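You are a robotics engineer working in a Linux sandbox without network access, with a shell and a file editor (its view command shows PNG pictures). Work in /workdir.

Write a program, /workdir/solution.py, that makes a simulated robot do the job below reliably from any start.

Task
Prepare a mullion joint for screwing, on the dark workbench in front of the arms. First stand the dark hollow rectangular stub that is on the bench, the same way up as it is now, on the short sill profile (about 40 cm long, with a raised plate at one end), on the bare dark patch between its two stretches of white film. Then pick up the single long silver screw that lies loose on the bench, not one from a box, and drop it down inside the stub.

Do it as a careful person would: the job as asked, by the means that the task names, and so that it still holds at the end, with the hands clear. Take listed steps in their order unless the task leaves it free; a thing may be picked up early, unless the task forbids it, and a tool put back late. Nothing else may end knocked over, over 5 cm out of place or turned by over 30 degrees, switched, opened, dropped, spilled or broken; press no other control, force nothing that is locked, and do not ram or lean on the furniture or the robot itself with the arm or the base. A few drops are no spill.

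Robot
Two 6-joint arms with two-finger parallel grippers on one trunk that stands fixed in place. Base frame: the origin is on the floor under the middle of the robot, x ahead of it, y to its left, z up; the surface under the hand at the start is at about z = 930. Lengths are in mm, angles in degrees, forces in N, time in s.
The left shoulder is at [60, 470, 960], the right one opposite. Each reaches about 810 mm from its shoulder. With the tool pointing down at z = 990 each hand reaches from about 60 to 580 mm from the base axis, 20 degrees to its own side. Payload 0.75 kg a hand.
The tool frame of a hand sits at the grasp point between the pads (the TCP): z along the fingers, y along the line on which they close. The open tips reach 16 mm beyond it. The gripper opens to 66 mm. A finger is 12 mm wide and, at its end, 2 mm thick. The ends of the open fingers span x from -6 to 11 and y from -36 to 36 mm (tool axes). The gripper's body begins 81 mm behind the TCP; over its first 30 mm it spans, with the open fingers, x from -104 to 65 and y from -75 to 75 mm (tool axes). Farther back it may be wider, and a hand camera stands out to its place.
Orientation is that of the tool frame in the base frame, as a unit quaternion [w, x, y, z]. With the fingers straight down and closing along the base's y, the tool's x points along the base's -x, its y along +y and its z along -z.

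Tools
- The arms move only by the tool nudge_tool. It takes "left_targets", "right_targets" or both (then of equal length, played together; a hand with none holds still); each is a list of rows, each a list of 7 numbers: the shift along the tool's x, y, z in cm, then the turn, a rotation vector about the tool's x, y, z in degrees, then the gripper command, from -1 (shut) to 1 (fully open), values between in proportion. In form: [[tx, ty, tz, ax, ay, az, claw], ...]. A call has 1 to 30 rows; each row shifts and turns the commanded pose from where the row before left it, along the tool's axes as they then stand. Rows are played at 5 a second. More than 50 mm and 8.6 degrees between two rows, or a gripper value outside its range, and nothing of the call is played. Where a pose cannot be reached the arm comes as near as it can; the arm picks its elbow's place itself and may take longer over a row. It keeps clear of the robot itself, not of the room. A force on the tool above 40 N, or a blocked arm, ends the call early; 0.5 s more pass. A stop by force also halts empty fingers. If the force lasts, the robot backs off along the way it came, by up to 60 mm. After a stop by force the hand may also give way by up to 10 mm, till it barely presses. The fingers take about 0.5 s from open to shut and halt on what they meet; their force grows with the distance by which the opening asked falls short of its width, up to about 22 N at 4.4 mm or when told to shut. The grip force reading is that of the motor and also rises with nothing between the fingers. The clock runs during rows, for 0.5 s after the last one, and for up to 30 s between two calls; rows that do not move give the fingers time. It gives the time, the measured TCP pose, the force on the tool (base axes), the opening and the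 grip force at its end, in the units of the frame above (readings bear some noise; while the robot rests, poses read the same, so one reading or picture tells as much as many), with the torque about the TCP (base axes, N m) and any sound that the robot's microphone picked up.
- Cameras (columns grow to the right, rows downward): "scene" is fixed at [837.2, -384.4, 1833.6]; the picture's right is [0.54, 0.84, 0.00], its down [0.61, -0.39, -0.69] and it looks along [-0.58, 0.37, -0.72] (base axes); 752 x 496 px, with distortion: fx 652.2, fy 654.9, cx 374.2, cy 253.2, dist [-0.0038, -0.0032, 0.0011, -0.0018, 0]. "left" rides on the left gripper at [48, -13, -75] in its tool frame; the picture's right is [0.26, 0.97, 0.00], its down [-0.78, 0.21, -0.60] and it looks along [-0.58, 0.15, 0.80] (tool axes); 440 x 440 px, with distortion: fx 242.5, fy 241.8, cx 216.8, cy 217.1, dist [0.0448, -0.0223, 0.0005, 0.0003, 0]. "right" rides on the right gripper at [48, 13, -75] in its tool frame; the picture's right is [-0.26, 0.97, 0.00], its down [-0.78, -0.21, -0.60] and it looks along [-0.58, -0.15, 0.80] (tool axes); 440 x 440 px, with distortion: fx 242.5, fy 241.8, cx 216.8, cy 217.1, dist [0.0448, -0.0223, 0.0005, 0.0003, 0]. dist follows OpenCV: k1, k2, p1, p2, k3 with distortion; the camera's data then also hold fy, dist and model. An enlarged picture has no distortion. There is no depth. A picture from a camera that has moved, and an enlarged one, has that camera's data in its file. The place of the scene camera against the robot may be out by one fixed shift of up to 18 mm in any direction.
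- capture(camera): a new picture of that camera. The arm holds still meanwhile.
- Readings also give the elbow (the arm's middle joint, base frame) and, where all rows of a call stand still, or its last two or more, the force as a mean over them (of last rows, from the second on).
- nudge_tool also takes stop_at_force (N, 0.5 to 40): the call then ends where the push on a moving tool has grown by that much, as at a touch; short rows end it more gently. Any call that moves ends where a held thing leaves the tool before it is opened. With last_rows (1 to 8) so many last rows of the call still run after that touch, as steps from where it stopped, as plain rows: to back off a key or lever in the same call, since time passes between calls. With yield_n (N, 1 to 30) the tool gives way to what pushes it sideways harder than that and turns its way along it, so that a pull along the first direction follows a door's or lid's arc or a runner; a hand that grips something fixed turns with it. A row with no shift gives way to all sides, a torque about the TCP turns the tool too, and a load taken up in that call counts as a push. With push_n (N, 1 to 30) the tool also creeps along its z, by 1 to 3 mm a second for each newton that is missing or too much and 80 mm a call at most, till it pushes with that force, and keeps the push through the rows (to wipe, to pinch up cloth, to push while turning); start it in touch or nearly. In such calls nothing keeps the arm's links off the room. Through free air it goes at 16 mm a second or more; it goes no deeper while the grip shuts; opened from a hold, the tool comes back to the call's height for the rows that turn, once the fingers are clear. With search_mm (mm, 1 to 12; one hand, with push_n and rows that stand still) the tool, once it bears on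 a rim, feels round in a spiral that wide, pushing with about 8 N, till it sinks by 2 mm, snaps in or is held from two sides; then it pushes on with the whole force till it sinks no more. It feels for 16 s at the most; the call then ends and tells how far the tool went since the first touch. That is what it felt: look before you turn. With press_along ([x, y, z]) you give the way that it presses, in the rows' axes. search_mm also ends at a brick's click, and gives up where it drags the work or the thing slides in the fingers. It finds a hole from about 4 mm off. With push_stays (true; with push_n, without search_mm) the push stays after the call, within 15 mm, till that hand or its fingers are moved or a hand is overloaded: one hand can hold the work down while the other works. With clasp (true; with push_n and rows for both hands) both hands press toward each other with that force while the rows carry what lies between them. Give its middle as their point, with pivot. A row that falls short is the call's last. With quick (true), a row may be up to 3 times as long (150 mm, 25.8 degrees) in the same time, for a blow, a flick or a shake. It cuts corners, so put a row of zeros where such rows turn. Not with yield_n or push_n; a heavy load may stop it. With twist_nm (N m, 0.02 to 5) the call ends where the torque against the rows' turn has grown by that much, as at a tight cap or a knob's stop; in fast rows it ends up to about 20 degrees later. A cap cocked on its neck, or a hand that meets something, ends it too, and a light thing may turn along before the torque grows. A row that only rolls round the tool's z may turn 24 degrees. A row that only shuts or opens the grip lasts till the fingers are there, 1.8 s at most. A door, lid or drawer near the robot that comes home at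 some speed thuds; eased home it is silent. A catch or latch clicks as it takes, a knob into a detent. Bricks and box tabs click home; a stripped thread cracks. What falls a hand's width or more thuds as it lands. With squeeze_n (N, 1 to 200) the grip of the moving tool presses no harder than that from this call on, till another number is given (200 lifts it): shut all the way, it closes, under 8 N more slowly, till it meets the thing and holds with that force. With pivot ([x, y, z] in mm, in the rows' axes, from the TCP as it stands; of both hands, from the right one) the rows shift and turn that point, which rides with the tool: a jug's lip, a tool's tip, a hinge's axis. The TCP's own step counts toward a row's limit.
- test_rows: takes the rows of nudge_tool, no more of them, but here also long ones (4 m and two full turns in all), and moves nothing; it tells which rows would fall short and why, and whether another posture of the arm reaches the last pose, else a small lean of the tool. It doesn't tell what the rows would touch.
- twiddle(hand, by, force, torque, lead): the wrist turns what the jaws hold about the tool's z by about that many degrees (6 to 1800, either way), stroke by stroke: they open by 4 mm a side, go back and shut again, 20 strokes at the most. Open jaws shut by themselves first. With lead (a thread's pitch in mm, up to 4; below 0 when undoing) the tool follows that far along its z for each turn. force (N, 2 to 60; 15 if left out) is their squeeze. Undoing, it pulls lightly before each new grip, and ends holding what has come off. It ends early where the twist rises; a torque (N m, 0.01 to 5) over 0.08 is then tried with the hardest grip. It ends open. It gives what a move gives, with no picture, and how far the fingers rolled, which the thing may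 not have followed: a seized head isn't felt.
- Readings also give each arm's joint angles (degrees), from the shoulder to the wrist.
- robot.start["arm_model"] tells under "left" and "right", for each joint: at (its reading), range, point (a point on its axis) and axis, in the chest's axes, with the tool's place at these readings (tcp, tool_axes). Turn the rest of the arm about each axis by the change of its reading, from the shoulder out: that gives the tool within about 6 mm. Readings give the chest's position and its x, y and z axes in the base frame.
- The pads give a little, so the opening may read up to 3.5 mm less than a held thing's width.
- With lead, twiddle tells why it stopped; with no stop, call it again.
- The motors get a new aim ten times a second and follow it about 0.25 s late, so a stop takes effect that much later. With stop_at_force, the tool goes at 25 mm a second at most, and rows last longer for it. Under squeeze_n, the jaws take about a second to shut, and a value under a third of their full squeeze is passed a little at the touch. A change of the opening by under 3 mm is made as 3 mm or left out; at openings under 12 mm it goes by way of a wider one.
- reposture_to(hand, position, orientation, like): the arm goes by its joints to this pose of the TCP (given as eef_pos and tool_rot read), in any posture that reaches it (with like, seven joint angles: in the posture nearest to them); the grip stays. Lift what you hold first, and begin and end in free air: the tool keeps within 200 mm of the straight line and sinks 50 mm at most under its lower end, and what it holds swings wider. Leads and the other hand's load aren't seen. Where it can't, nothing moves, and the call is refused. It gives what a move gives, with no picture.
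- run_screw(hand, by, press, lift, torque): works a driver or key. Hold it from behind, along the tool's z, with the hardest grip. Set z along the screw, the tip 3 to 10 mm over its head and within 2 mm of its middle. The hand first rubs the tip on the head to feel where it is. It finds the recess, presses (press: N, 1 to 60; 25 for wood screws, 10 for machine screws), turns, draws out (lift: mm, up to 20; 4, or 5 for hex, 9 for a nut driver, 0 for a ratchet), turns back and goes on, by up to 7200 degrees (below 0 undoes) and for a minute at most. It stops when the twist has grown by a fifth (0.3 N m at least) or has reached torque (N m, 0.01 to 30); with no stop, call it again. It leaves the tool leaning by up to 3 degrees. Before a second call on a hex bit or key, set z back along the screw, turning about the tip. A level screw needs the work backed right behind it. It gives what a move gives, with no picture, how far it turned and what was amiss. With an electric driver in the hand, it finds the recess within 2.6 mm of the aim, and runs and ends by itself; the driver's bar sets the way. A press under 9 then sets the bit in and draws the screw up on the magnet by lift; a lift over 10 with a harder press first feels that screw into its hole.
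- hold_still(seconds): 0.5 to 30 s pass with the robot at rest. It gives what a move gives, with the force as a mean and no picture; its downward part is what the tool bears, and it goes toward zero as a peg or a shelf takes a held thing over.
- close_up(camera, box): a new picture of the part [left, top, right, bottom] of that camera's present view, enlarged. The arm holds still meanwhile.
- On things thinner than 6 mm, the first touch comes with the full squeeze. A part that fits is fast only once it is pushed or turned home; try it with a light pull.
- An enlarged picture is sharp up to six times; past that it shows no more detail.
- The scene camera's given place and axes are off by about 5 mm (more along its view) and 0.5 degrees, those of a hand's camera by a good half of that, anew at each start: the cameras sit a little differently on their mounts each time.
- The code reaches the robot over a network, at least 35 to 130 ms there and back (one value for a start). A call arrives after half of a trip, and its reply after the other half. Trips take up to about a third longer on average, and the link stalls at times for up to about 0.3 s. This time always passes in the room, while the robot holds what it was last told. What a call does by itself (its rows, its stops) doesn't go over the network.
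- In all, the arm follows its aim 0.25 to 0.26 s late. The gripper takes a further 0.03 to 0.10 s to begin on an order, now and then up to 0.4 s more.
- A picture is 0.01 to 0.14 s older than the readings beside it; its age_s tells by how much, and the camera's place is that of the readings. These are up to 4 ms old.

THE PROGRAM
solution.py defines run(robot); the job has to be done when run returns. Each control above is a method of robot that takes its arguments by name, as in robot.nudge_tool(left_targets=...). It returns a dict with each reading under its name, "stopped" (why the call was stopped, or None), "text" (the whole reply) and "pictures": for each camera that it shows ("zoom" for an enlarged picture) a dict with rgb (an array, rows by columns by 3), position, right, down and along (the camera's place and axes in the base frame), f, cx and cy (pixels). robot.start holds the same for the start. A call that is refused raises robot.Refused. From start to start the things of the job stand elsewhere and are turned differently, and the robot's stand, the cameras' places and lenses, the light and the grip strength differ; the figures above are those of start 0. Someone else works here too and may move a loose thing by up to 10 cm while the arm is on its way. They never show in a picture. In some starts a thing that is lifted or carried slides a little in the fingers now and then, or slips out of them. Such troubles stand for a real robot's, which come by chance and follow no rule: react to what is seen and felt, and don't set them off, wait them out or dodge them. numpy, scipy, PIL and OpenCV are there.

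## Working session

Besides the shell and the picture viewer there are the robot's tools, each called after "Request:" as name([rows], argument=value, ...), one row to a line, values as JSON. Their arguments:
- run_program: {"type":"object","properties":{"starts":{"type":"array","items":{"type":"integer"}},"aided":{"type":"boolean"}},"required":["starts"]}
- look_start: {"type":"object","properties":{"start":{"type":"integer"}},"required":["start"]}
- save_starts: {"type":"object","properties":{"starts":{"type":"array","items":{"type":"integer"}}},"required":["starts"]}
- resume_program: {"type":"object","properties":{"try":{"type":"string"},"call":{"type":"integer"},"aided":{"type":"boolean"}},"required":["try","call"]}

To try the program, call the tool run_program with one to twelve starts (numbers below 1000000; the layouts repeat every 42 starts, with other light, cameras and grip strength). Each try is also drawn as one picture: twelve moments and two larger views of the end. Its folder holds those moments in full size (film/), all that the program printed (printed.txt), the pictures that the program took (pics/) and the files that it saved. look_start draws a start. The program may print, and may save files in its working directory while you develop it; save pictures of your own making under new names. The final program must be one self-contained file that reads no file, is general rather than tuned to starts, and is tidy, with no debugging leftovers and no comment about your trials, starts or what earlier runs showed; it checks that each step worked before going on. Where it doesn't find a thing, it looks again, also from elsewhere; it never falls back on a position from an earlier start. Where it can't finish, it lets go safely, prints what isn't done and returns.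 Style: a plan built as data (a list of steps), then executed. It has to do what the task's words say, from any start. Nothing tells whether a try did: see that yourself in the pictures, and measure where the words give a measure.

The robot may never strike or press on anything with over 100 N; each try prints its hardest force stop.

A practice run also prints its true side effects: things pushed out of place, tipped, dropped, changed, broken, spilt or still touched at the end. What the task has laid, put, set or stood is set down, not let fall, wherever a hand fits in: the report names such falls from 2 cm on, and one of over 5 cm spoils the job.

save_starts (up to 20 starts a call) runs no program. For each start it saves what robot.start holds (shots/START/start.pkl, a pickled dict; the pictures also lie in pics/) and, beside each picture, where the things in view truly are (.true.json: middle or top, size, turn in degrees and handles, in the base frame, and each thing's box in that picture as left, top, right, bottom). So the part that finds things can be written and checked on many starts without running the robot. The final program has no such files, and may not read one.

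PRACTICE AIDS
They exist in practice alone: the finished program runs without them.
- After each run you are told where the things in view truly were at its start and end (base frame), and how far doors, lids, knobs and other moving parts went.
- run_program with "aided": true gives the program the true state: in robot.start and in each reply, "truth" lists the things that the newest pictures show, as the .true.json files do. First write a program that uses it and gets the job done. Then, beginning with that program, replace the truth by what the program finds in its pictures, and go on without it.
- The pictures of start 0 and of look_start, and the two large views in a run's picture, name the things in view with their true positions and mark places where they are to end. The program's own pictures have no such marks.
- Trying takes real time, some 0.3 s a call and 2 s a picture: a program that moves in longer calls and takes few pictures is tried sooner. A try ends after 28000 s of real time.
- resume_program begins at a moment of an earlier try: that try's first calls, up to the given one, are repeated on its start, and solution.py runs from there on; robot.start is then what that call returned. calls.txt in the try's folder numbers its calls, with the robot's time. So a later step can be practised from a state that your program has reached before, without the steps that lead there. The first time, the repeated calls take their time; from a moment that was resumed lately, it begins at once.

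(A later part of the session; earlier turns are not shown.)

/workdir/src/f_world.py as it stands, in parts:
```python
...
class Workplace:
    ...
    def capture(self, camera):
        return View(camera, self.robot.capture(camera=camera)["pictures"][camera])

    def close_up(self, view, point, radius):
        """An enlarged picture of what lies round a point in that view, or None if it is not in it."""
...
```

Request:
run_program(starts=[125,126,129,130,132], aided=true)

```text
start 125: the program ran to its end; ended at 90 s after 56 calls; force stops 0; side effects: none; picture: runs/020_start125/film.png
truly, at the start (base frame, mm): grey mullion stub middle [408.0, 101.0, 955.0], turned -77.0 degrees; sill profile top top [550.0, 140.0, 975.0], turned 180.0 degrees; long screw middle [398.0, -55.0, 934.0], turned 26.0 degrees; sill end channel middle [548.0, 254.0, 959.0], slid to 9.0 (shut 0.0, open 20.0); scrap tin middle [560.0, -430.0, 960.0], turned -180.0 degrees; black-topped battery middle [575.0, -573.0, 953.0], turned -95.0 degrees; short sill profile middle [550.0, 50.0, 952.0], turned 180.0 degrees; grey air screwdriver direction switch middle [560.0, -290.0, 953.0], slid to 0.0 (shut 0.0, open 12.0); front sill screw middle [550.0, -50.0, 964.0], turned 180.0 degrees; grey air screwdriver middle [673.0, -259.0, 947.0], turned 90.0 degrees; second connector far cheek middle [630.0, 381.0, 947.0], slid to 3.2 (shut 0.0, open 3.0); grey air screwdriver trigger middle [624.0, -256.0, 950.0], slid to -0.0 (shut 0.0, open 6.0); second connector screw middle [630.0, 400.0, 959.0], turned to 1800.0 degrees (shut 0.0, open 1800.0); mullion connector middle [630.0, 400.0, 945.0], turned 180.0 degrees
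truly, at the end (base frame, mm): grey mullion stub middle [553.0, 155.0, 1000.0], turned 0.0 degrees; sill profile top top [550.0, 140.0, 975.0], turned 180.0 degrees; long screw middle [398.0, -55.0, 934.0], turned 26.0 degrees; grey mullion stub bore top [549.0, 155.0, 975.0], turned 0.0 degrees; scrap tin middle [560.0, -430.0, 960.0], turned -180.0 degrees; black-topped battery middle [575.0, -573.0, 953.0], turned -95.0 degrees; grey air screwdriver direction switch middle [560.0, -290.0, 953.0], slid to 0.0 (shut 0.0, open 12.0); hand screwdriver middle [645.0, 549.0, 945.0], turned -12.0 degrees; sill end channel middle [548.0, 254.0, 959.0], slid to 9.0 (shut 0.0, open 20.0); second connector screw middle [630.0, 400.0, 959.0], turned to 1800.0 degrees (shut 0.0, open 1800.0); second connector near cheek middle [630.0, 419.0, 947.0], slid to 3.2 (shut 0.0, open 3.0); mullion connector middle [630.0, 400.0, 945.0], turned 180.0 degrees; second connector far cheek middle [630.0, 381.0, 947.0], slid to 3.2 (shut 0.0, open 3.0); grey air screwdriver middle [673.0, -259.0, 947.0], turned 90.0 degrees; grey air screwdriver trigger middle [624.0, -256.0, 950.0], slid to -0.0 (shut 0.0, open 6.0)
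truly, parts that move: sill end channel slides from 0 (shut) to 20 (open) mm: 9 at the start, 9 to 9 on the way, 9 at the end; grey air screwdriver direction switch slides from 0 (shut) to 12 (open) mm: 0 at the start, 0 to 0 on the way, 0 at the end; second connector far cheek slides from 0 (shut) to 3 (open) mm: 3.2 at the start, 3.2 to 3.2 on the way, 3.2 at the end; grey air screwdriver trigger slides from 0 (shut) to 6 (open) mm: -0 at the start, -0 to -0 on the way, -0 at the end; second connector screw turns from 0 (shut) to 1800 (open) degrees: 1800 at the start, 1800 to 1800 on the way, 1800 at the end; second connector near cheek slides from 0 (shut) to 3 (open) mm: 3.2 at the start, 3.2 to 3.2 on the way, 3.2 at the end; grey air screwdriver spindle turns from 0 (shut) to 360 (open) degrees: 0 at the start, 0 to 0 on the way, 0 at the end; spray bottle trigger turns from 0 (shut) to 20 (open) degrees: -0 at the start, -0 to -0 on the way, -0 at the end
PROBE let go at [-58.4 111.6 148.0 y-154.6]
Trying to stand the stub on the bare patch: probe
Done: find the sill and the stub
Done: have the stub the right way up
Done: stand the stub on the bare patch
Done: take the hands clear

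start 126: the program ran to its end; ended at 75 s after 47 calls; force stops 0; side effects: none; picture: runs/020_start126/film.png
truly, at the start (base frame, mm): grey mullion stub middle [367.0, 192.0, 955.0], turned 106.0 degrees; sill profile top top [550.0, 240.0, 975.0], turned 180.0 degrees; long screw middle [442.0, 63.0, 934.0], turned -80.0 degrees; grey mullion stub bore top [368.0, 188.0, 930.0], turned 106.0 degrees; sill end channel middle [548.0, 354.0, 959.0], slid to 9.0 (shut 0.0, open 20.0); black-topped battery middle [575.0, -473.0, 953.0], turned -95.0 degrees; scrap tin middle [560.0, -330.0, 960.0], turned -180.0 degrees; aluminium scrap middle [560.0, -349.0, 939.0], turned -90.0 degrees; aluminium scrap middle [560.0, -330.0, 939.0], turned -90.0 degrees; aluminium scrap middle [560.0, -311.0, 939.0], turned -90.0 degrees; short sill profile middle [550.0, 150.0, 952.0], turned 180.0 degrees; front sill screw middle [550.0, 50.0, 964.0], turned 180.0 degrees; grey air screwdriver direction switch middle [560.0, -190.0, 953.0], slid to 0.0 (shut 0.0, open 12.0); battery charger plug middle [690.0, -637.0, 1060.0], turned -180.0 degrees; second connector far cheek middle [630.0, 481.0, 947.0], slid to 3.2 (shut 0.0, open 3.0); second connector screw middle [630.0, 500.0, 959.0], turned to 1800.0 degrees (shut 0.0, open 1800.0)
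truly, at the end (base frame, mm): grey mullion stub middle [550.0, 252.0, 1000.0], turned 180.0 degrees; sill profile top top [550.0, 240.0, 975.0], turned 180.0 degrees; long screw middle [442.0, 63.0, 934.0], turned -80.0 degrees; grey mullion stub bore top [554.0, 252.0, 975.0], turned 180.0 degrees; black-topped battery middle [575.0, -473.0, 953.0], turned -95.0 degrees; sill end channel middle [548.0, 354.0, 959.0], slid to 9.0 (shut 0.0, open 20.0); scrap tin middle [560.0, -330.0, 960.0], turned -180.0 degrees; aluminium scrap middle [560.0, -349.0, 939.0], turned -90.0 degrees; aluminium scrap middle [560.0, -330.0, 939.0], turned -90.0 degrees; aluminium scrap middle [560.0, -311.0, 939.0], turned -90.0 degrees; second connector screw middle [630.0, 500.0, 959.0], turned to 1800.0 degrees (shut 0.0, open 1800.0); second connector far cheek middle [630.0, 481.0, 947.0], slid to 3.2 (shut 0.0, open 3.0); second connector near cheek middle [630.0, 519.0, 947.0], slid to 3.2 (shut 0.0, open 3.0); mullion connector middle [630.0, 500.0, 945.0], turned 180.0 degrees; hand screwdriver middle [645.0, 649.0, 945.0], turned -12.0 degrees; grey air screwdriver direction switch middle [560.0, -190.0, 953.0], slid to 0.0 (shut 0.0, open 12.0)
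truly, parts that move: sill end channel slides from 0 (shut) to 20 (open) mm: 9 at the start, 9 to 9 on the way, 9 at the end; grey air screwdriver direction switch slides from 0 (shut) to 12 (open) mm: 0 at the start, 0 to 0 on the way, 0 at the end; second connector far cheek slides from 0 (shut) to 3 (open) mm: 3.2 at the start, 3.2 to 3.2 on the way, 3.2 at the end; second connector screw turns from 0 (shut) to 1800 (open) degrees: 1800 at the start, 1800 to 1800 on the way, 1800 at the end; second connector near cheek slides from 0 (shut) to 3 (open) mm: 3.2 at the start, 3.2 to 3.2 on the way, 3.2 at the end; grey air screwdriver spindle turns from 0 (shut) to 360 (open) degrees: 0 at the start, 0 to 0 on the way, 0 at the end; grey air screwdriver trigger slides from 0 (shut) to 6 (open) mm: -0 at the start, -0 to -0 on the way, -0 at the end
PROBE let go at [-57.7 111.5 148.0 y40.7]
Trying to stand the stub on the bare patch: probe
Done: find the sill and the stub
Done: have the stub the right way up
Done: stand the stub on the bare patch
Done: take the hands clear

start 129: the program ran to its end; ended at 211 s after 99 calls; force stops 0; side effects: stub tipped; picture: runs/020_start129/film.png
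truly, at the start (base frame, mm): grey mullion stub middle [406.0, 83.0, 955.0], turned 70.0 degrees; sill profile top top [600.0, 190.0, 975.0], turned 180.0 degrees; long screw middle [490.0, 0.0, 934.0], turned 25.0 degrees; grey mullion stub bore top [405.0, 79.0, 930.0], turned 70.0 degrees; scrap tin middle [610.0, -380.0, 960.0], turned -180.0 degrees; aluminium scrap middle [610.0, -399.0, 939.0], turned -90.0 degrees; black-topped battery middle [625.0, -523.0, 953.0], turned -95.0 degrees; sill end channel middle [598.0, 304.0, 959.0], slid to 9.0 (shut 0.0, open 20.0); short sill profile middle [600.0, 100.0, 952.0], turned 180.0 degrees; grey air screwdriver direction switch middle [610.0, -240.0, 953.0], slid to 0.0 (shut 0.0, open 12.0); front sill screw middle [600.0, 0.0, 964.0], turned 180.0 degrees
truly, at the end (base frame, mm): grey mullion stub middle [403.0, 210.0, 957.0], turned 173.0 degrees; sill profile top top [600.0, 190.0, 975.0], turned -180.0 degrees; long screw middle [490.0, 0.0, 934.0], turned 25.0 degrees; grey mullion stub bore top [410.0, 234.0, 957.0], turned 173.0 degrees; scrap tin middle [610.0, -380.0, 960.0], turned -180.0 degrees; aluminium scrap middle [610.0, -399.0, 939.0], turned -90.0 degrees; black-topped battery middle [625.0, -523.0, 953.0], turned -95.0 degrees; sill end channel middle [598.0, 304.0, 959.0], slid to 9.0 (shut 0.0, open 20.0); grey air screwdriver direction switch middle [610.0, -240.0, 953.0], slid to 0.0 (shut 0.0, open 12.0); hand screwdriver middle [695.0, 599.0, 945.0], turned -12.0 degrees
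truly, parts that move: sill end channel slides from 0 (shut) to 20 (open) mm: 9 at the start, 9 to 9 on the way, 9 at the end; grey air screwdriver direction switch slides from 0 (shut) to 12 (open) mm: 0 at the start, 0 to 0 on the way, 0 at the end; second connector screw turns from 0 (shut) to 1800 (open) degrees: 1800 at the start, 1800 to 1800 on the way, 1800 at the end; second connector near cheek slides from 0 (shut) to 3 (open) mm: 3.2 at the start, 3.2 to 3.2 on the way, 3.2 at the end; second connector far cheek slides from 0 (shut) to 3 (open) mm: 3.2 at the start, 3.2 to 3.2 on the way, 3.2 at the end; grey air screwdriver spindle turns from 0 (shut) to 360 (open) degrees: 0 at the start, 0 to 0 on the way, 0 at the end; grey air screwdriver trigger slides from 0 (shut) to 6 (open) mm: -0 at the start, -0 to -0 on the way, -0 at the end
PROBE let go at [-108.5 72.8 148.0 y33.5]
Trying to stand the stub on the bare patch: probe
Trying to have the stub the right way up: the fallen stub is not to be seen where it was
Trying to have the stub the right way up: the fallen stub is not to be seen where it was
NOT DONE: find the sill and the stub
NOT DONE: have the stub the right way up
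NOT DONE: stand the stub on the bare patch
Done: take the hands clear

start 130: the program ran to its end; ended at 191 s after 116 calls; force stops 0; side effects: stub tipped; picture: runs/020_start130/film.png
truly, at the start (base frame, mm): grey mullion stub middle [352.0, -36.0, 955.0], turned -42.0 degrees; sill profile top top [550.0, 40.0, 975.0], turned 180.0 degrees; long screw middle [432.0, -135.0, 934.0], turned -57.0 degrees; grey mullion stub bore top [349.0, -33.0, 930.0], turned -42.0 degrees; sill end channel middle [548.0, 154.0, 959.0], slid to 9.0 (shut 0.0, open 20.0); front sill screw middle [550.0, -150.0, 964.0], turned 180.0 degrees; rear sill screw middle [550.0, -210.0, 964.0], turned 180.0 degrees; short sill profile middle [550.0, -50.0, 952.0], turned 180.0 degrees; grey air screwdriver spindle middle [585.0, -269.0, 951.0], turned to 0.0 degrees (shut 0.0, open 360.0); second connector far cheek middle [630.0, 281.0, 947.0], slid to 3.2 (shut 0.0, open 3.0); second connector screw middle [630.0, 300.0, 959.0], turned to 1800.0 degrees (shut 0.0, open 1800.0)
truly, at the end (base frame, mm): grey mullion stub middle [389.0, 270.0, 957.0], turned -40.0 degrees; sill profile top top [550.0, 40.0, 975.0], turned 180.0 degrees; long screw middle [432.0, -135.0, 934.0], turned -57.0 degrees; grey mullion stub bore top [402.0, 292.0, 957.0], turned -40.0 degrees; scrap tin middle [560.0, -530.0, 960.0], turned -180.0 degrees; grey air screwdriver direction switch middle [560.0, -390.0, 953.0], slid to 0.0 (shut 0.0, open 12.0); aluminium scrap middle [560.0, -549.0, 939.0], turned -90.0 degrees; hand screwdriver middle [645.0, 449.0, 945.0], turned -12.0 degrees; grey air screwdriver middle [673.0, -359.0, 947.0], turned 90.0 degrees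; black-topped battery middle [575.0, -673.0, 953.0], turned -95.0 degrees; grey air screwdriver trigger middle [624.0, -356.0, 950.0], slid to -0.0 (shut 0.0, open 6.0); second connector near cheek middle [630.0, 319.0, 947.0], slid to 3.2 (shut 0.0, open 3.0); second connector screw middle [630.0, 300.0, 959.0], turned to 1800.0 degrees (shut 0.0, open 1800.0); grey air screwdriver spindle middle [585.0, -269.0, 951.0], turned to 0.0 degrees (shut 0.0, open 360.0); rear sill screw middle [550.0, -210.0, 964.0], turned 180.0 degrees; mullion connector middle [630.0, 300.0, 945.0], turned 180.0 degrees
truly, parts that move: sill end channel slides from 0 (shut) to 20 (open) mm: 9 at the start, 9 to 9 on the way, 9 at the end; grey air screwdriver spindle turns from 0 (shut) to 360 (open) degrees: 0 at the start, 0 to 0 on the way, 0 at the end; second connector far cheek slides from 0 (shut) to 3 (open) mm: 3.2 at the start, 3.2 to 3.2 on the way, 3.2 at the end; second connector screw turns from 0 (shut) to 1800 (open) degrees: 1800 at the start, 1800 to 1800 on the way, 1800 at the end; second connector near cheek slides from 0 (shut) to 3 (open) mm: 3.2 at the start, 3.2 to 3.2 on the way, 3.2 at the end; grey air screwdriver direction switch slides from 0 (shut) to 12 (open) mm: 0 at the start, 0 to 0 on the way, 0 at the end; grey air screwdriver trigger slides from 0 (shut) to 6 (open) mm: -0 at the start, -0 to -0 on the way, -0 at the end
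PROBE let go at [-55.4 110.3 148.0 y-116.1]
Trying to stand the stub on the bare patch: probe
Trying to have the stub the right way up: the fallen stub is not to be seen where it was
NOT DONE: find the sill and the stub
NOT DONE: have the stub the right way up
NOT DONE: stand the stub on the bare patch
Done: take the hands clear

start 132: the program ran to its end; ended at 168 s after 69 calls; force stops 0; side effects: none; picture: runs/020_start132/film.png
truly, at the start (base frame, mm): grey mullion stub middle [409.0, 99.0, 955.0], turned -29.0 degrees; sill profile top top [550.0, 190.0, 975.0], turned 180.0 degrees; long screw middle [413.0, -20.0, 934.0], turned 82.0 degrees; grey mullion stub bore top [406.0, 101.0, 930.0], turned -29.0 degrees; short sill profile middle [550.0, 100.0, 952.0], turned 180.0 degrees; scrap tin middle [560.0, -380.0, 960.0], turned -180.0 degrees; sill end channel middle [548.0, 304.0, 959.0], slid to 9.0 (shut 0.0, open 20.0); black-topped battery middle [575.0, -523.0, 953.0], turned -95.0 degrees; front sill screw middle [550.0, 0.0, 964.0], turned 180.0 degrees; rear sill screw middle [550.0, -60.0, 964.0], turned 180.0 degrees
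truly, at the end (base frame, mm): grey mullion stub middle [545.0, 208.0, 1000.0], turned 0.0 degrees; sill profile top top [550.0, 190.0, 975.0], turned 180.0 degrees; long screw middle [413.0, -20.0, 934.0], turned 82.0 degrees; grey mullion stub bore top [541.0, 208.0, 975.0], turned 0.0 degrees; scrap tin middle [560.0, -380.0, 960.0], turned -180.0 degrees; black-topped battery middle [575.0, -523.0, 953.0], turned -95.0 degrees; sill end channel middle [548.0, 304.0, 959.0], slid to 9.0 (shut 0.0, open 20.0); hand screwdriver middle [645.0, 599.0, 945.0], turned -12.0 degrees; second connector screw middle [630.0, 450.0, 959.0], turned to 1800.0 degrees (shut 0.0, open 1800.0); second connector near cheek middle [630.0, 469.0, 947.0], slid to 3.2 (shut 0.0, open 3.0); second connector far cheek middle [630.0, 431.0, 947.0], slid to 3.2 (shut 0.0, open 3.0); mullion connector middle [630.0, 450.0, 945.0], turned 180.0 degrees
truly, parts that move: sill end channel slides from 0 (shut) to 20 (open) mm: 9 at the start, 9 to 9 on the way, 9 at the end; second connector screw turns from 0 (shut) to 1800 (open) degrees: 1800 at the start, 1800 to 1800 on the way, 1800 at the end; second connector near cheek slides from 0 (shut) to 3 (open) mm: 3.2 at the start, 3.2 to 3.2 on the way, 3.2 at the end; second connector far cheek slides from 0 (shut) to 3 (open) mm: 3.2 at the start, 3.2 to 3.2 on the way, 3.2 at the end; grey air screwdriver spindle turns from 0 (shut) to 360 (open) degrees: 0 at the start, 0 to 0 on the way, 0 at the end; grey air screwdriver direction switch slides from 0 (shut) to 12 (open) mm: 0 at the start, 0 to 0 on the way, 0 at the end; grey air screwdriver trigger slides from 0 (shut) to 6 (open) mm: -0 at the start, -0 to -0 on the way, -0 at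 the end; spray bottle trigger turns from 0 (shut) to 20 (open) degrees: -0 at the start, -0 to -0 on the way, -0 at the end
PROBE let go at [-58.5 67.7 148.0 y-104.3]
Trying to stand the stub on the bare patch: probe
Trying to stand the stub on the bare patch: no hand can take the stub to its goal from where it is
Trying to stand the stub on the bare patch: no hand can take the stub to its goal from where it is
Done: find the sill and the stub
Done: have the stub the right way up
Done: stand the stub on the bare patch
Done: take the hands clear
```

```bash
cd /workdir; grep -vE 'sight|record sill|truth screw' runs/020_start130/trace.txt | awk '$1>=22 && $1<=62' | cut -c1-130 | grep -vE 'moved l 1 ' ; echo; grep -E 'truth  stub|RIGHT|touched' runs/020_start129/trace.txt | awk '$1>=22' | cut -c1-80 | uniq -f2 | head -20;  echo; grep -E 'truth  stub|record stub' runs/020_start132/trace.txt | awk '$1>=20' | cut -c1-130 | uniq -f2| head -14
```

```text
 22  50.0     grip 0 -> 53.3 [335.7 -22.5 957.9 | -42.0 40.1 -0.0]
 23  51.3     moved l 4 [336.3 -22.6 978.0 | -41.9 39.8 0.2] err [ 0.6 -0.2 -1.9] op 54.4 F [ -1.   2. -10.]
 23  51.3 SET_DOWN stub
 24  54.3     moved l 11 [422.5 15.3 1053.6 | -25.8 39.3 -0.0] err [ 0.7 -0.2 -2.3] op 53.3 F [-5.  9. -3.]
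 25  55.3     grip 66.0 -> 65.9 [423.7 15.7 1054.2 | -25.6 39.6 0.1]
 25  55.3 RECOVER
 25  55.3 LET_GO
 25  55.3     grip 66.0 -> 65.9 [423.7 15.7 1054.2 | -25.6 39.6 0.1]
 26  58.1     moved l 11 [404.9 27.5 1127.6 | -25.4 39.7 -0.3] err [1.3 2.2 1.4] op 65.9 F [ -1.   3. -10.]
 26  58.1     grip 66.0 -> 65.9 [404.9 27.5 1127.6 | -25.4 39.7 -0.3]
 27  58.1       truth  stub [405.0, -34.0, 957.0] -37.0 tilt 90
 27  58.1     fallen scene [('0.00', '[464.3 13.4 984.0 y144.0]'), ('0.09', '[438.4 -22.2 984.0 y-36.0]'), ('-0.00', '[424.3 9.1 9
 27  58.1 PICK_UP fallen stub
 27  58.1   leg fallen stub left cost 10.4 [0.0 0.0 -12.0 | 0.0 30.0 0.0] 66.0 [2.3 201.0 5.4 y-150.0]
 27  58.1 SURVEY
 29  70.5     moved l 39 [383.9 -17.1 1049.3 | -36.0 29.5 0.2] err [-0.5 -0.8  2. ] op 65.9 F [ 15. -24.   9.]
 29  70.5 CONFIRM fallen stub
 30  70.5       truth  stub [405.0, -34.0, 957.0] -37.0 tilt 90
 30  70.5     fallen left [('-0.00', '[424.5 7.6 984.0 y144.8]'), ('0.59', '[399.2 -28.4 984.0 y-35.2]')]
 30  70.5   leg fallen stub left cost 10.1 [0.0 0.0 -12.0 | 0.0 30.0 0.0] 66.0 [2.3 201.0 5.4 y-150.0]
 30  70.5     grip 66.0 -> 65.9 [384.0 -17.2 1049.2 | -36.0 29.5 0.2]
 31  72.2     moved l 2 [387.3 -21.5 1025.0 | -35.3 29.5 -0.0] err [-1.1 -0.7 -3.5] op 65.9 F [ 4. -5.  8.]
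 34  76.1     moved l 9 [399.6 -28.5 971.1 | -35.4 29.9 0.5] err [ 0.5 -0.1 -0.9] op 65.9 F [ 1. -4.  6.]
 35  77.5     grip 0 -> 44.8 [399.9 -29.0 970.5 | -35.5 30.1 0.4]
 36  78.9     moved l 4 [400.5 -28.0 993.2 | -35.2 30.1 0.2] err [0.7 1.1 0.7] op 44.8 F [ -1.  -1. -10.]
 37  84.1     moved l 23 [329.2 62.6 1015.8 | -34.0 15.6 -60.4] err [-2.3  0.9 -2.3] op 44.8 F [ 2. -3.  4.]
 53  96.5   touched at -1.1
 54  97.4     grip 66.0 -> 65.5 [333.4 62.5 969.0 | -33.1 15.6 -60.8]
 55  99.4     moved l 7 [350.3 97.9 992.8 | -32.9 15.7 -61.2] err [ 0.4 -0.7  2.7] op 65.5 F [ -3.  -1. -10.]
 55  99.4 LET_GO
 55  99.4     grip 66.0 -> 65.5 [350.3 97.9 992.8 | -32.9 15.7 -61.2]
 56 102.0     moved l 10 [363.8 126.4 1055.8 | -32.8 16.1 -61.7] err [0.7 0.2 1.7] op 65.5 F [-2. -1. -9.]
 56 102.0     grip 66.0 -> 65.5 [363.8 126.4 1055.8 | -32.8 16.1 -61.7]
 57 102.0       truth  stub [339.0, 79.0, 957.0] -67.0 tilt 90
 57 102.0     fallen scene [('-0.01', '[371.9 102.2 984.0 y113.2]'), ('0.95', '[331.5 84.9 984.0 y-66.8]')]
 57 102.0 PICK_UP fallen stub
 57 102.0   leg fallen stub left cost 6.1 [0.0 0.0 -12.0 | 0.0 -0.0 0.0] 66.0 [104.7 160.0 5.4 y-90.0]
 57 102.0 SURVEY
 58 108.5     moved l 15 [333.6 85.9 1057.3 | -66.5 1.1 0.5] err [2.2 1.  5.3] op 65.5 F [ 13. -17.   9.]
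 58 108.5 CONFIRM fallen stub
 59 108.5       truth  stub [339.0, 79.0, 957.0] -67.0 tilt 90
 59 108.5     fallen left [('0.00', '[370.7 100.9 984.0 y113.2]'), ('1.08', '[330.3 83.5 984.0 y-66.8]')]
 59 108.5   leg fallen stub left cost 6.0 [0.0 0.0 -12.0 | 0.0 -0.0 0.0] 66.0 [104.7 160.0 5.4 y-90.0]
 59 108.5     grip 66.0 -> 65.5 [333.6 85.9 1057.3 | -66.6 1.1 0.5]
 60 110.1     moved l 2 [332.0 82.6 1030.0 | -66.8 -0.1 0.2] err [ 1.7 -0.9 -2. ] op 65.5 F [ 4. -4.  7.]
 62 113.3     moved l 9 [328.9 82.9 972.5 | -66.8 -0.2 -0.0] err [-1.3 -0.6  0.5] op 65.5 F [ 3. -5.  6.]

 25  44.3       truth  stub [474.0, 65.0, 957.0] 103.0 tilt 90
 53  99.6   touched at -0.7
 57 105.8       truth  stub [404.0, 111.0, 957.0] 152.0 tilt 90
 83 154.2   touched at -1.0
 87 160.2       truth  stub [403.0, 210.0, 957.0] 173.0 tilt 90

 24  38.7       truth  stub [453.0, 156.0, 983.0] 0.0 tilt 33
 29  61.3     record stub True pre None post [-0.  0.  0.  0.  0. -0.] [445.9 236.6 1008.7 y-89.5] [-0.3  0.1 -0.  -0.2 -1.7  2.2 
 30  61.3       truth  stub [453.0, 156.0, 983.0] 0.0 tilt 33
 36  93.6     record stub True pre None post [-0. -0. -0.  0.  0.  0.] [445.6 236.4 1008.6 y-89.6] [-0.3  0.1 -0.  -0.2 -1.7  2.2 
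 37  93.6       truth  stub [453.0, 156.0, 983.0] 0.0 tilt 33
 43 124.4     record stub True pre None post [ 0.  0. -0. -0. -0.  0.] [435.7 152.4 995.7 y-0.0] [-0.3  0.1 -0.  -0.2 -1.7  2.2 -0
 45 130.0       truth  stub [453.0, 156.0, 983.0] 0.0 tilt 33
 45 130.0     record stub True pre [   4.7    0.2   -2.9   -0.3    0.3 -179.9] post [ 0.  0.  0.  0. -0. -0.] [438.0 152.7 1000.7 
 67 155.7       truth  stub [545.0, 208.0, 1000.0] 0.0 tilt 0
 67 155.7     record stub True pre [  5.9  -3.4   0.5  -0.3   0.1 179.9] post [-0.4 -0.   0.4 -0.1 -0.2 -0. ] [548.0 204.6 1025.0 
```

```bash
cd /workdir; sed -n '33,57p' runs/020_start130/calls.txt | cut -c1-110 | sed -n '1,5p;19,25p'; cat > solution.py <<'E'
import numpy as np, cv2
def run(robot):
    ims=[]
    def snap(tag):
        r=robot.capture(camera='scene'); p=r['pictures']['scene']
        c=np.array([333,62,960.])-p['position']; u,v=int(p['cx']+p['f']*c@p['right']/(c@p['along'])),int(p['cy']+p['f']*c@p['down']/(c@p['along']))
        z=robot.close_up(camera='scene',box=[u-55,v-55,u+55,v+55])['pictures']['zoom']['rgb']
        r=robot.capture(camera='left')
        ims.append(np.vstack([cv2.resize(z,(330,330)),cv2.resize(r['pictures']['left']['rgb'],(330,330))]))
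        print(tag,r['left_opening'],[(t['centre'],t['yaw'],t['tilt']) for t in r['truth'] if t['name']=='grey mullion stub'])
    snap('touch')
    robot.nudge_tool(left_targets=[[0,0,0,0,0,0,1]]); snap('open')
    robot.nudge_tool(left_targets=[[0,0,-.7,0,0,0,1]]*3); snap('back 21')
    robot.nudge_tool(left_targets=[[0,0,-.7,0,0,0,1]]*3); snap('back 42')
    cv2.imwrite('seq.png',(255*(np.hstack(ims)/255)**.7)[...,::-1].astype(np.uint8))
E
```

```text
33 73.7 s nudge_tool
34 76.1 s nudge_tool
35 77.5 s nudge_tool
36 78.9 s nudge_tool
37 84.1 s nudge_tool
51 94.9 s nudge_tool
52 95.7 s nudge_tool
53 96.5 s nudge_tool
54 97.4 s nudge_tool
55 99.4 s nudge_tool
56 102.0 s nudge_tool
57 102.0 s capture
```

Request:
resume_program(try="runs/020_start130", call=53, aided=true)

```text
start 130: the program crashed; ended at 97 s after 3 calls; force stops 0; side effects: stub is still touched; picture: runs/021_start130/film.png
truly, at the start (base frame, mm): grey mullion stub middle [352.0, -36.0, 955.0], turned -42.0 degrees; sill profile top top [550.0, 40.0, 975.0], turned 180.0 degrees; long screw middle [432.0, -135.0, 934.0], turned -57.0 degrees; grey mullion stub bore top [349.0, -33.0, 930.0], turned -42.0 degrees; sill end channel middle [548.0, 154.0, 959.0], slid to 9.0 (shut 0.0, open 20.0); front sill screw middle [550.0, -150.0, 964.0], turned 180.0 degrees; rear sill screw middle [550.0, -210.0, 964.0], turned 180.0 degrees; short sill profile middle [550.0, -50.0, 952.0], turned 180.0 degrees; grey air screwdriver spindle middle [585.0, -269.0, 951.0], turned to 0.0 degrees (shut 0.0, open 360.0); second connector far cheek middle [630.0, 281.0, 947.0], slid to 3.2 (shut 0.0, open 3.0); second connector screw middle [630.0, 300.0, 959.0], turned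 to 1800.0 degrees (shut 0.0, open 1800.0)
truly, at the end (base frame, mm): grey mullion stub middle [331.0, 51.0, 965.0], turned -62.0 degrees; sill profile top top [550.0, 40.0, 975.0], turned 180.0 degrees; long screw middle [432.0, -135.0, 934.0], turned -57.0 degrees; grey mullion stub bore top [340.0, 61.0, 944.0], turned -62.0 degrees; sill end channel middle [548.0, 154.0, 959.0], slid to 9.0 (shut 0.0, open 20.0); short sill profile middle [550.0, -50.0, 952.0], turned 180.0 degrees; front sill screw middle [550.0, -150.0, 964.0], turned 180.0 degrees; rear sill screw middle [550.0, -210.0, 964.0], turned 180.0 degrees; scrap tin middle [560.0, -530.0, 960.0], turned -180.0 degrees; grey air screwdriver direction switch middle [560.0, -390.0, 953.0], slid to 0.0 (shut 0.0, open 12.0); aluminium scrap middle [560.0, -549.0, 939.0], turned -90.0 degrees; second connector far cheek middle [630.0, 281.0, 947.0], slid to 3.2 (shut 0.0, open 3.0); second connector screw middle [630.0, 300.0, 959.0], turned to 1800.0 degrees (shut 0.0, open 1800.0); mullion connector middle [630.0, 300.0, 945.0], turned 180.0 degrees; second connector near cheek middle [630.0, 319.0, 947.0], slid to 3.2 (shut 0.0, open 3.0); grey air screwdriver middle [673.0, -359.0, 947.0], turned 90.0 degrees
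truly, parts that move: sill end channel slides from 0 (shut) to 20 (open) mm: 9 at the start, 9 to 9 on the way, 9 at the end; grey air screwdriver spindle turns from 0 (shut) to 360 (open) degrees: 0 at the start, 0 to 0 on the way, 0 at the end; second connector far cheek slides from 0 (shut) to 3 (open) mm: 3.2 at the start, 3.2 to 3.2 on the way, 3.2 at the end; second connector screw turns from 0 (shut) to 1800 (open) degrees: 1800 at the start, 1800 to 1800 on the way, 1800 at the end; second connector near cheek slides from 0 (shut) to 3 (open) mm: 3.2 at the start, 3.2 to 3.2 on the way, 3.2 at the end; grey air screwdriver direction switch slides from 0 (shut) to 12 (open) mm: 0 at the start, 0 to 0 on the way, 0 at the end; grey air screwdriver trigger slides from 0 (shut) to 6 (open) mm: -0 at the start, -0 to -0 on the way, -0 at the end
Traceback (most recent call last):
  File "solution.py", line 11, in run
    snap('touch')
    ~~~~^^^^^^^^^
  File "solution.py", line 10, in snap
    print(tag,r['left_opening'],[(t['centre'],t['yaw'],t['tilt']) for t in r['truth'] if t['name']=='grey mullion stub'])
              ~^^^^^^^^^^^^^^^^
KeyError: 'left_opening'
```

```bash
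cd /workdir; sed -i "s/r\['left_opening'\],//" solution.py
```

```text
(no output)
```

Request:
resume_program(try="runs/020_start130", call=53, aided=true)

```text
start 130: the program ran to its end; ended at 101 s after 15 calls; force stops 0; side effects: stub is still touched; picture: runs/022_start130/film.png
truly, at the start (base frame, mm): grey mullion stub middle [352.0, -36.0, 955.0], turned -42.0 degrees; sill profile top top [550.0, 40.0, 975.0], turned 180.0 degrees; long screw middle [432.0, -135.0, 934.0], turned -57.0 degrees; grey mullion stub bore top [349.0, -33.0, 930.0], turned -42.0 degrees; sill end channel middle [548.0, 154.0, 959.0], slid to 9.0 (shut 0.0, open 20.0); front sill screw middle [550.0, -150.0, 964.0], turned 180.0 degrees; rear sill screw middle [550.0, -210.0, 964.0], turned 180.0 degrees; short sill profile middle [550.0, -50.0, 952.0], turned 180.0 degrees; grey air screwdriver spindle middle [585.0, -269.0, 951.0], turned to 0.0 degrees (shut 0.0, open 360.0); second connector far cheek middle [630.0, 281.0, 947.0], slid to 3.2 (shut 0.0, open 3.0); second connector screw middle [630.0, 300.0, 959.0], turned to 1800.0 degrees (shut 0.0, open 1800.0)
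truly, at the end (base frame, mm): grey mullion stub middle [344.0, 64.0, 958.0], turned -59.0 degrees; sill profile top top [550.0, 40.0, 975.0], turned 180.0 degrees; long screw middle [432.0, -135.0, 934.0], turned -57.0 degrees; grey mullion stub bore top [344.0, 69.0, 933.0], turned -59.0 degrees; sill end channel middle [548.0, 154.0, 959.0], slid to 9.0 (shut 0.0, open 20.0); short sill profile middle [550.0, -50.0, 952.0], turned 180.0 degrees; front sill screw middle [550.0, -150.0, 964.0], turned 180.0 degrees; second connector far cheek middle [630.0, 281.0, 947.0], slid to 3.2 (shut 0.0, open 3.0); second connector screw middle [630.0, 300.0, 959.0], turned to 1800.0 degrees (shut 0.0, open 1800.0); mullion connector middle [630.0, 300.0, 945.0], turned 180.0 degrees; scrap tin middle [560.0, -530.0, 960.0], turned -180.0 degrees; grey air screwdriver direction switch middle [560.0, -390.0, 953.0], slid to 0.0 (shut 0.0, open 12.0); second connector near cheek middle [630.0, 319.0, 947.0], slid to 3.2 (shut 0.0, open 3.0); rear sill screw middle [550.0, -210.0, 964.0], turned 180.0 degrees; aluminium scrap middle [560.0, -549.0, 939.0], turned -90.0 degrees; grey air screwdriver middle [673.0, -359.0, 947.0], turned 90.0 degrees
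truly, parts that move: sill end channel slides from 0 (shut) to 20 (open) mm: 9 at the start, 9 to 9 on the way, 9 at the end; grey air screwdriver spindle turns from 0 (shut) to 360 (open) degrees: 0 at the start, 0 to 0 on the way, 0 at the end; second connector far cheek slides from 0 (shut) to 3 (open) mm: 3.2 at the start, 3.2 to 3.2 on the way, 3.2 at the end; second connector screw turns from 0 (shut) to 1800 (open) degrees: 1800 at the start, 1800 to 1800 on the way, 1800 at the end; grey air screwdriver direction switch slides from 0 (shut) to 12 (open) mm: 0 at the start, 0 to 0 on the way, 0 at the end; second connector near cheek slides from 0 (shut) to 3 (open) mm: 3.2 at the start, 3.2 to 3.2 on the way, 3.2 at the end
touch [([331.0, 51.0, 965.0], -62.0, 32)]
open [([338.0, 55.0, 962.0], -62.0, 18)]
back 21 [([341.0, 59.0, 960.0], -60.0, 13)]
back 42 [([344.0, 64.0, 958.0], -59.0, 7)]
```

View /workdir/runs/022_start130/seq.png

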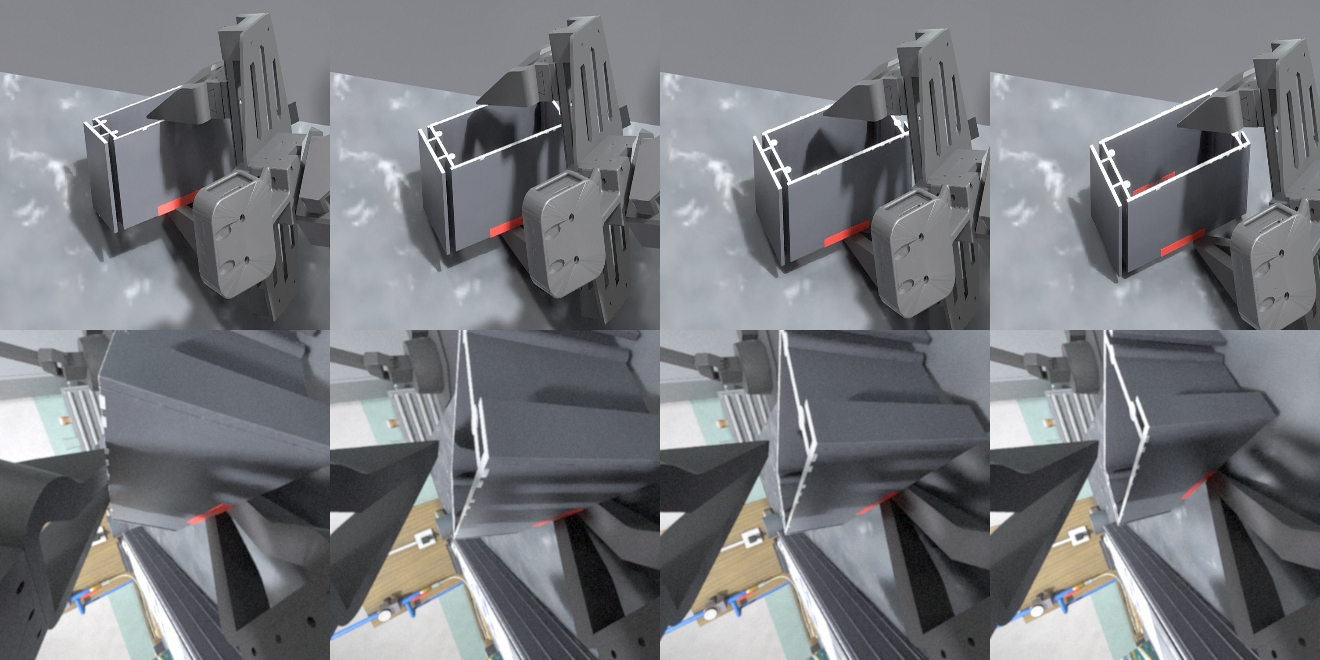

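```bash
cd /workdir; grep -E 'truth  stub|fallen (left|right|scene)|RECOVER|CONFIRM f|leg f' runs/020_start129/trace.txt | awk '$1>=22' | cut -c1-230 | sed 's/984.0 //g' | head -24; grep -B12 RECOVER runs/020_start130/trace.txt | grep -E 'truth  stub|fallen (left|right|scene)|moved' | tail -4 | cut -c1-200
```

```text
 23  40.9 RECOVER
 25  44.3       truth  stub [474.0, 65.0, 957.0] 103.0 tilt 90
 25  44.3     fallen scene []
 28  57.5       truth  stub [474.0, 65.0, 957.0] 103.0 tilt 90
 28  57.5     fallen scene [('-0.01', '[532.6 107.1 y102.3]'), ('0.09', '[489.6 97.7 y-77.7]'), ('-0.01', '[525.5 79.4 y104.0]'), ('0.85', '[482.8 68.7 y-76.0]')]
 28  57.5   leg fallen stub left cost 11.5 [0.0 0.0 -12.0 | 0.0 30.0 0.0] 66.0 [-97.7 201.0 5.4 y-150.0]
 30  72.7 CONFIRM fallen stub
 31  72.7       truth  stub [474.0, 65.0, 957.0] 103.0 tilt 90
 31  72.7     fallen left [('-0.01', '[523.7 78.9 y103.6]'), ('0.00', '[480.9 68.5 y-76.4]')]
 31  72.7   leg fallen stub left cost 9.8 [0.0 0.0 -12.0 | 0.0 30.0 0.0] 66.0 [-97.7 201.0 5.4 y-150.0]
 57 105.8       truth  stub [404.0, 111.0, 957.0] 152.0 tilt 90
 57 105.8     fallen scene []
 60 117.3       truth  stub [404.0, 111.0, 957.0] 152.0 tilt 90
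 60 117.3     fallen scene [('0.01', '[445.0 179.1 y151.9]'), ('0.32', '[424.3 140.3 y-28.1]'), ('0.18', '[432.2 156.2 y151.4]'), ('0.47', '[411.1 117.6 y-28.6]')]
 60 117.3   leg fallen stub left cost 7.8 [0.0 0.0 -12.0 | 0.0 15.0 0.0] 66.0 [4.0 202.7 5.4 y-120.0]
 62 130.0 CONFIRM fallen stub
 63 130.0       truth  stub [404.0, 111.0, 957.0] 152.0 tilt 90
 63 130.0     fallen left [('0.00', '[431.4 153.0 y153.4]'), ('0.96', '[411.7 113.7 y-26.6]')]
 63 130.0   leg fallen stub left cost 6.5 [0.0 0.0 -12.0 | 0.0 15.0 0.0] 66.0 [4.0 202.7 5.4 y-120.0]
 87 160.2       truth  stub [403.0, 210.0, 957.0] 173.0 tilt 90
 87 160.2     fallen scene []
 89 168.7       truth  stub [403.0, 210.0, 957.0] 173.0 tilt 90
 89 168.7     fallen scene [('-0.01', '[429.0 276.1 y173.7]'), ('0.92', '[424.1 232.4 y-6.3]')]
 89 168.7   leg fallen stub left cost 6.5 [0.0 0.0 -12.0 | 0.0 -0.0 0.0] 66.0 [104.7 160.0 5.4 y-90.0]
112 177.2     fallen scene [('0.00', '[409.8 309.7 984.0 y139.4]'), ('0.94', '[381.1 276.3 984.0 y-40.6]'), ('-0.02', '[450.7 292.2 984.0 y141.3]'), ('0.11', '[423.2 257.9 984.0 y-38.7]')]
113 185.2     moved l 12 [381.7 277.3 1054.9 | -40.4 0.8 -0.4] err [0.5 1.  2.9] op 65.9 F [15. -8.  7.]
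114 185.2       truth  stub [389.0, 270.0, 957.0] -40.0 tilt 90
114 185.2     fallen left []
```

```bash
cd /workdir; grep -E 'fallen (left|right|scene)|RECOVER' runs/020_start129/trace.txt | awk '$1>=89' | cut -c1-200 | sed 's/984.0 //g'; cat > t24.py <<'E'
import pickle,numpy as np,cv2,re
ims=[]
for s in (129,130):
    L=pickle.load(open('runs/020_start%d/log.pkl'%s,'rb'))
    ims+=[r['pictures']['left']['rgb'] for k,kw,r in L if k=='capture' and kw['camera']=='left'][-1:]
L=pickle.load(open('runs/020_start129/log.pkl','rb')); ims.append(L[31][2]['pictures']['left']['rgb'])
cv2.imwrite('v/a.png',np.hstack(ims)[...,::-1])
E
python t24.py
```

```text
 89 168.7     fallen scene [('-0.01', '[429.0 276.1 y173.7]'), ('0.92', '[424.1 232.4 y-6.3]')]
 92 184.4     fallen left [('0.00', '[416.7 256.0 y172.9]'), ('0.02', '[411.2 212.3 y-7.1]')]
 92 184.4 RECOVER
 94 188.9     fallen scene [('-0.01', '[429.1 275.9 y173.2]'), ('0.89', '[423.9 232.2 y-6.8]')]
 96 197.1     fallen left [('0.00', '[416.4 255.8 y173.3]'), ('0.02', '[411.3 212.1 y-6.7]')]
 96 197.1 RECOVER
```

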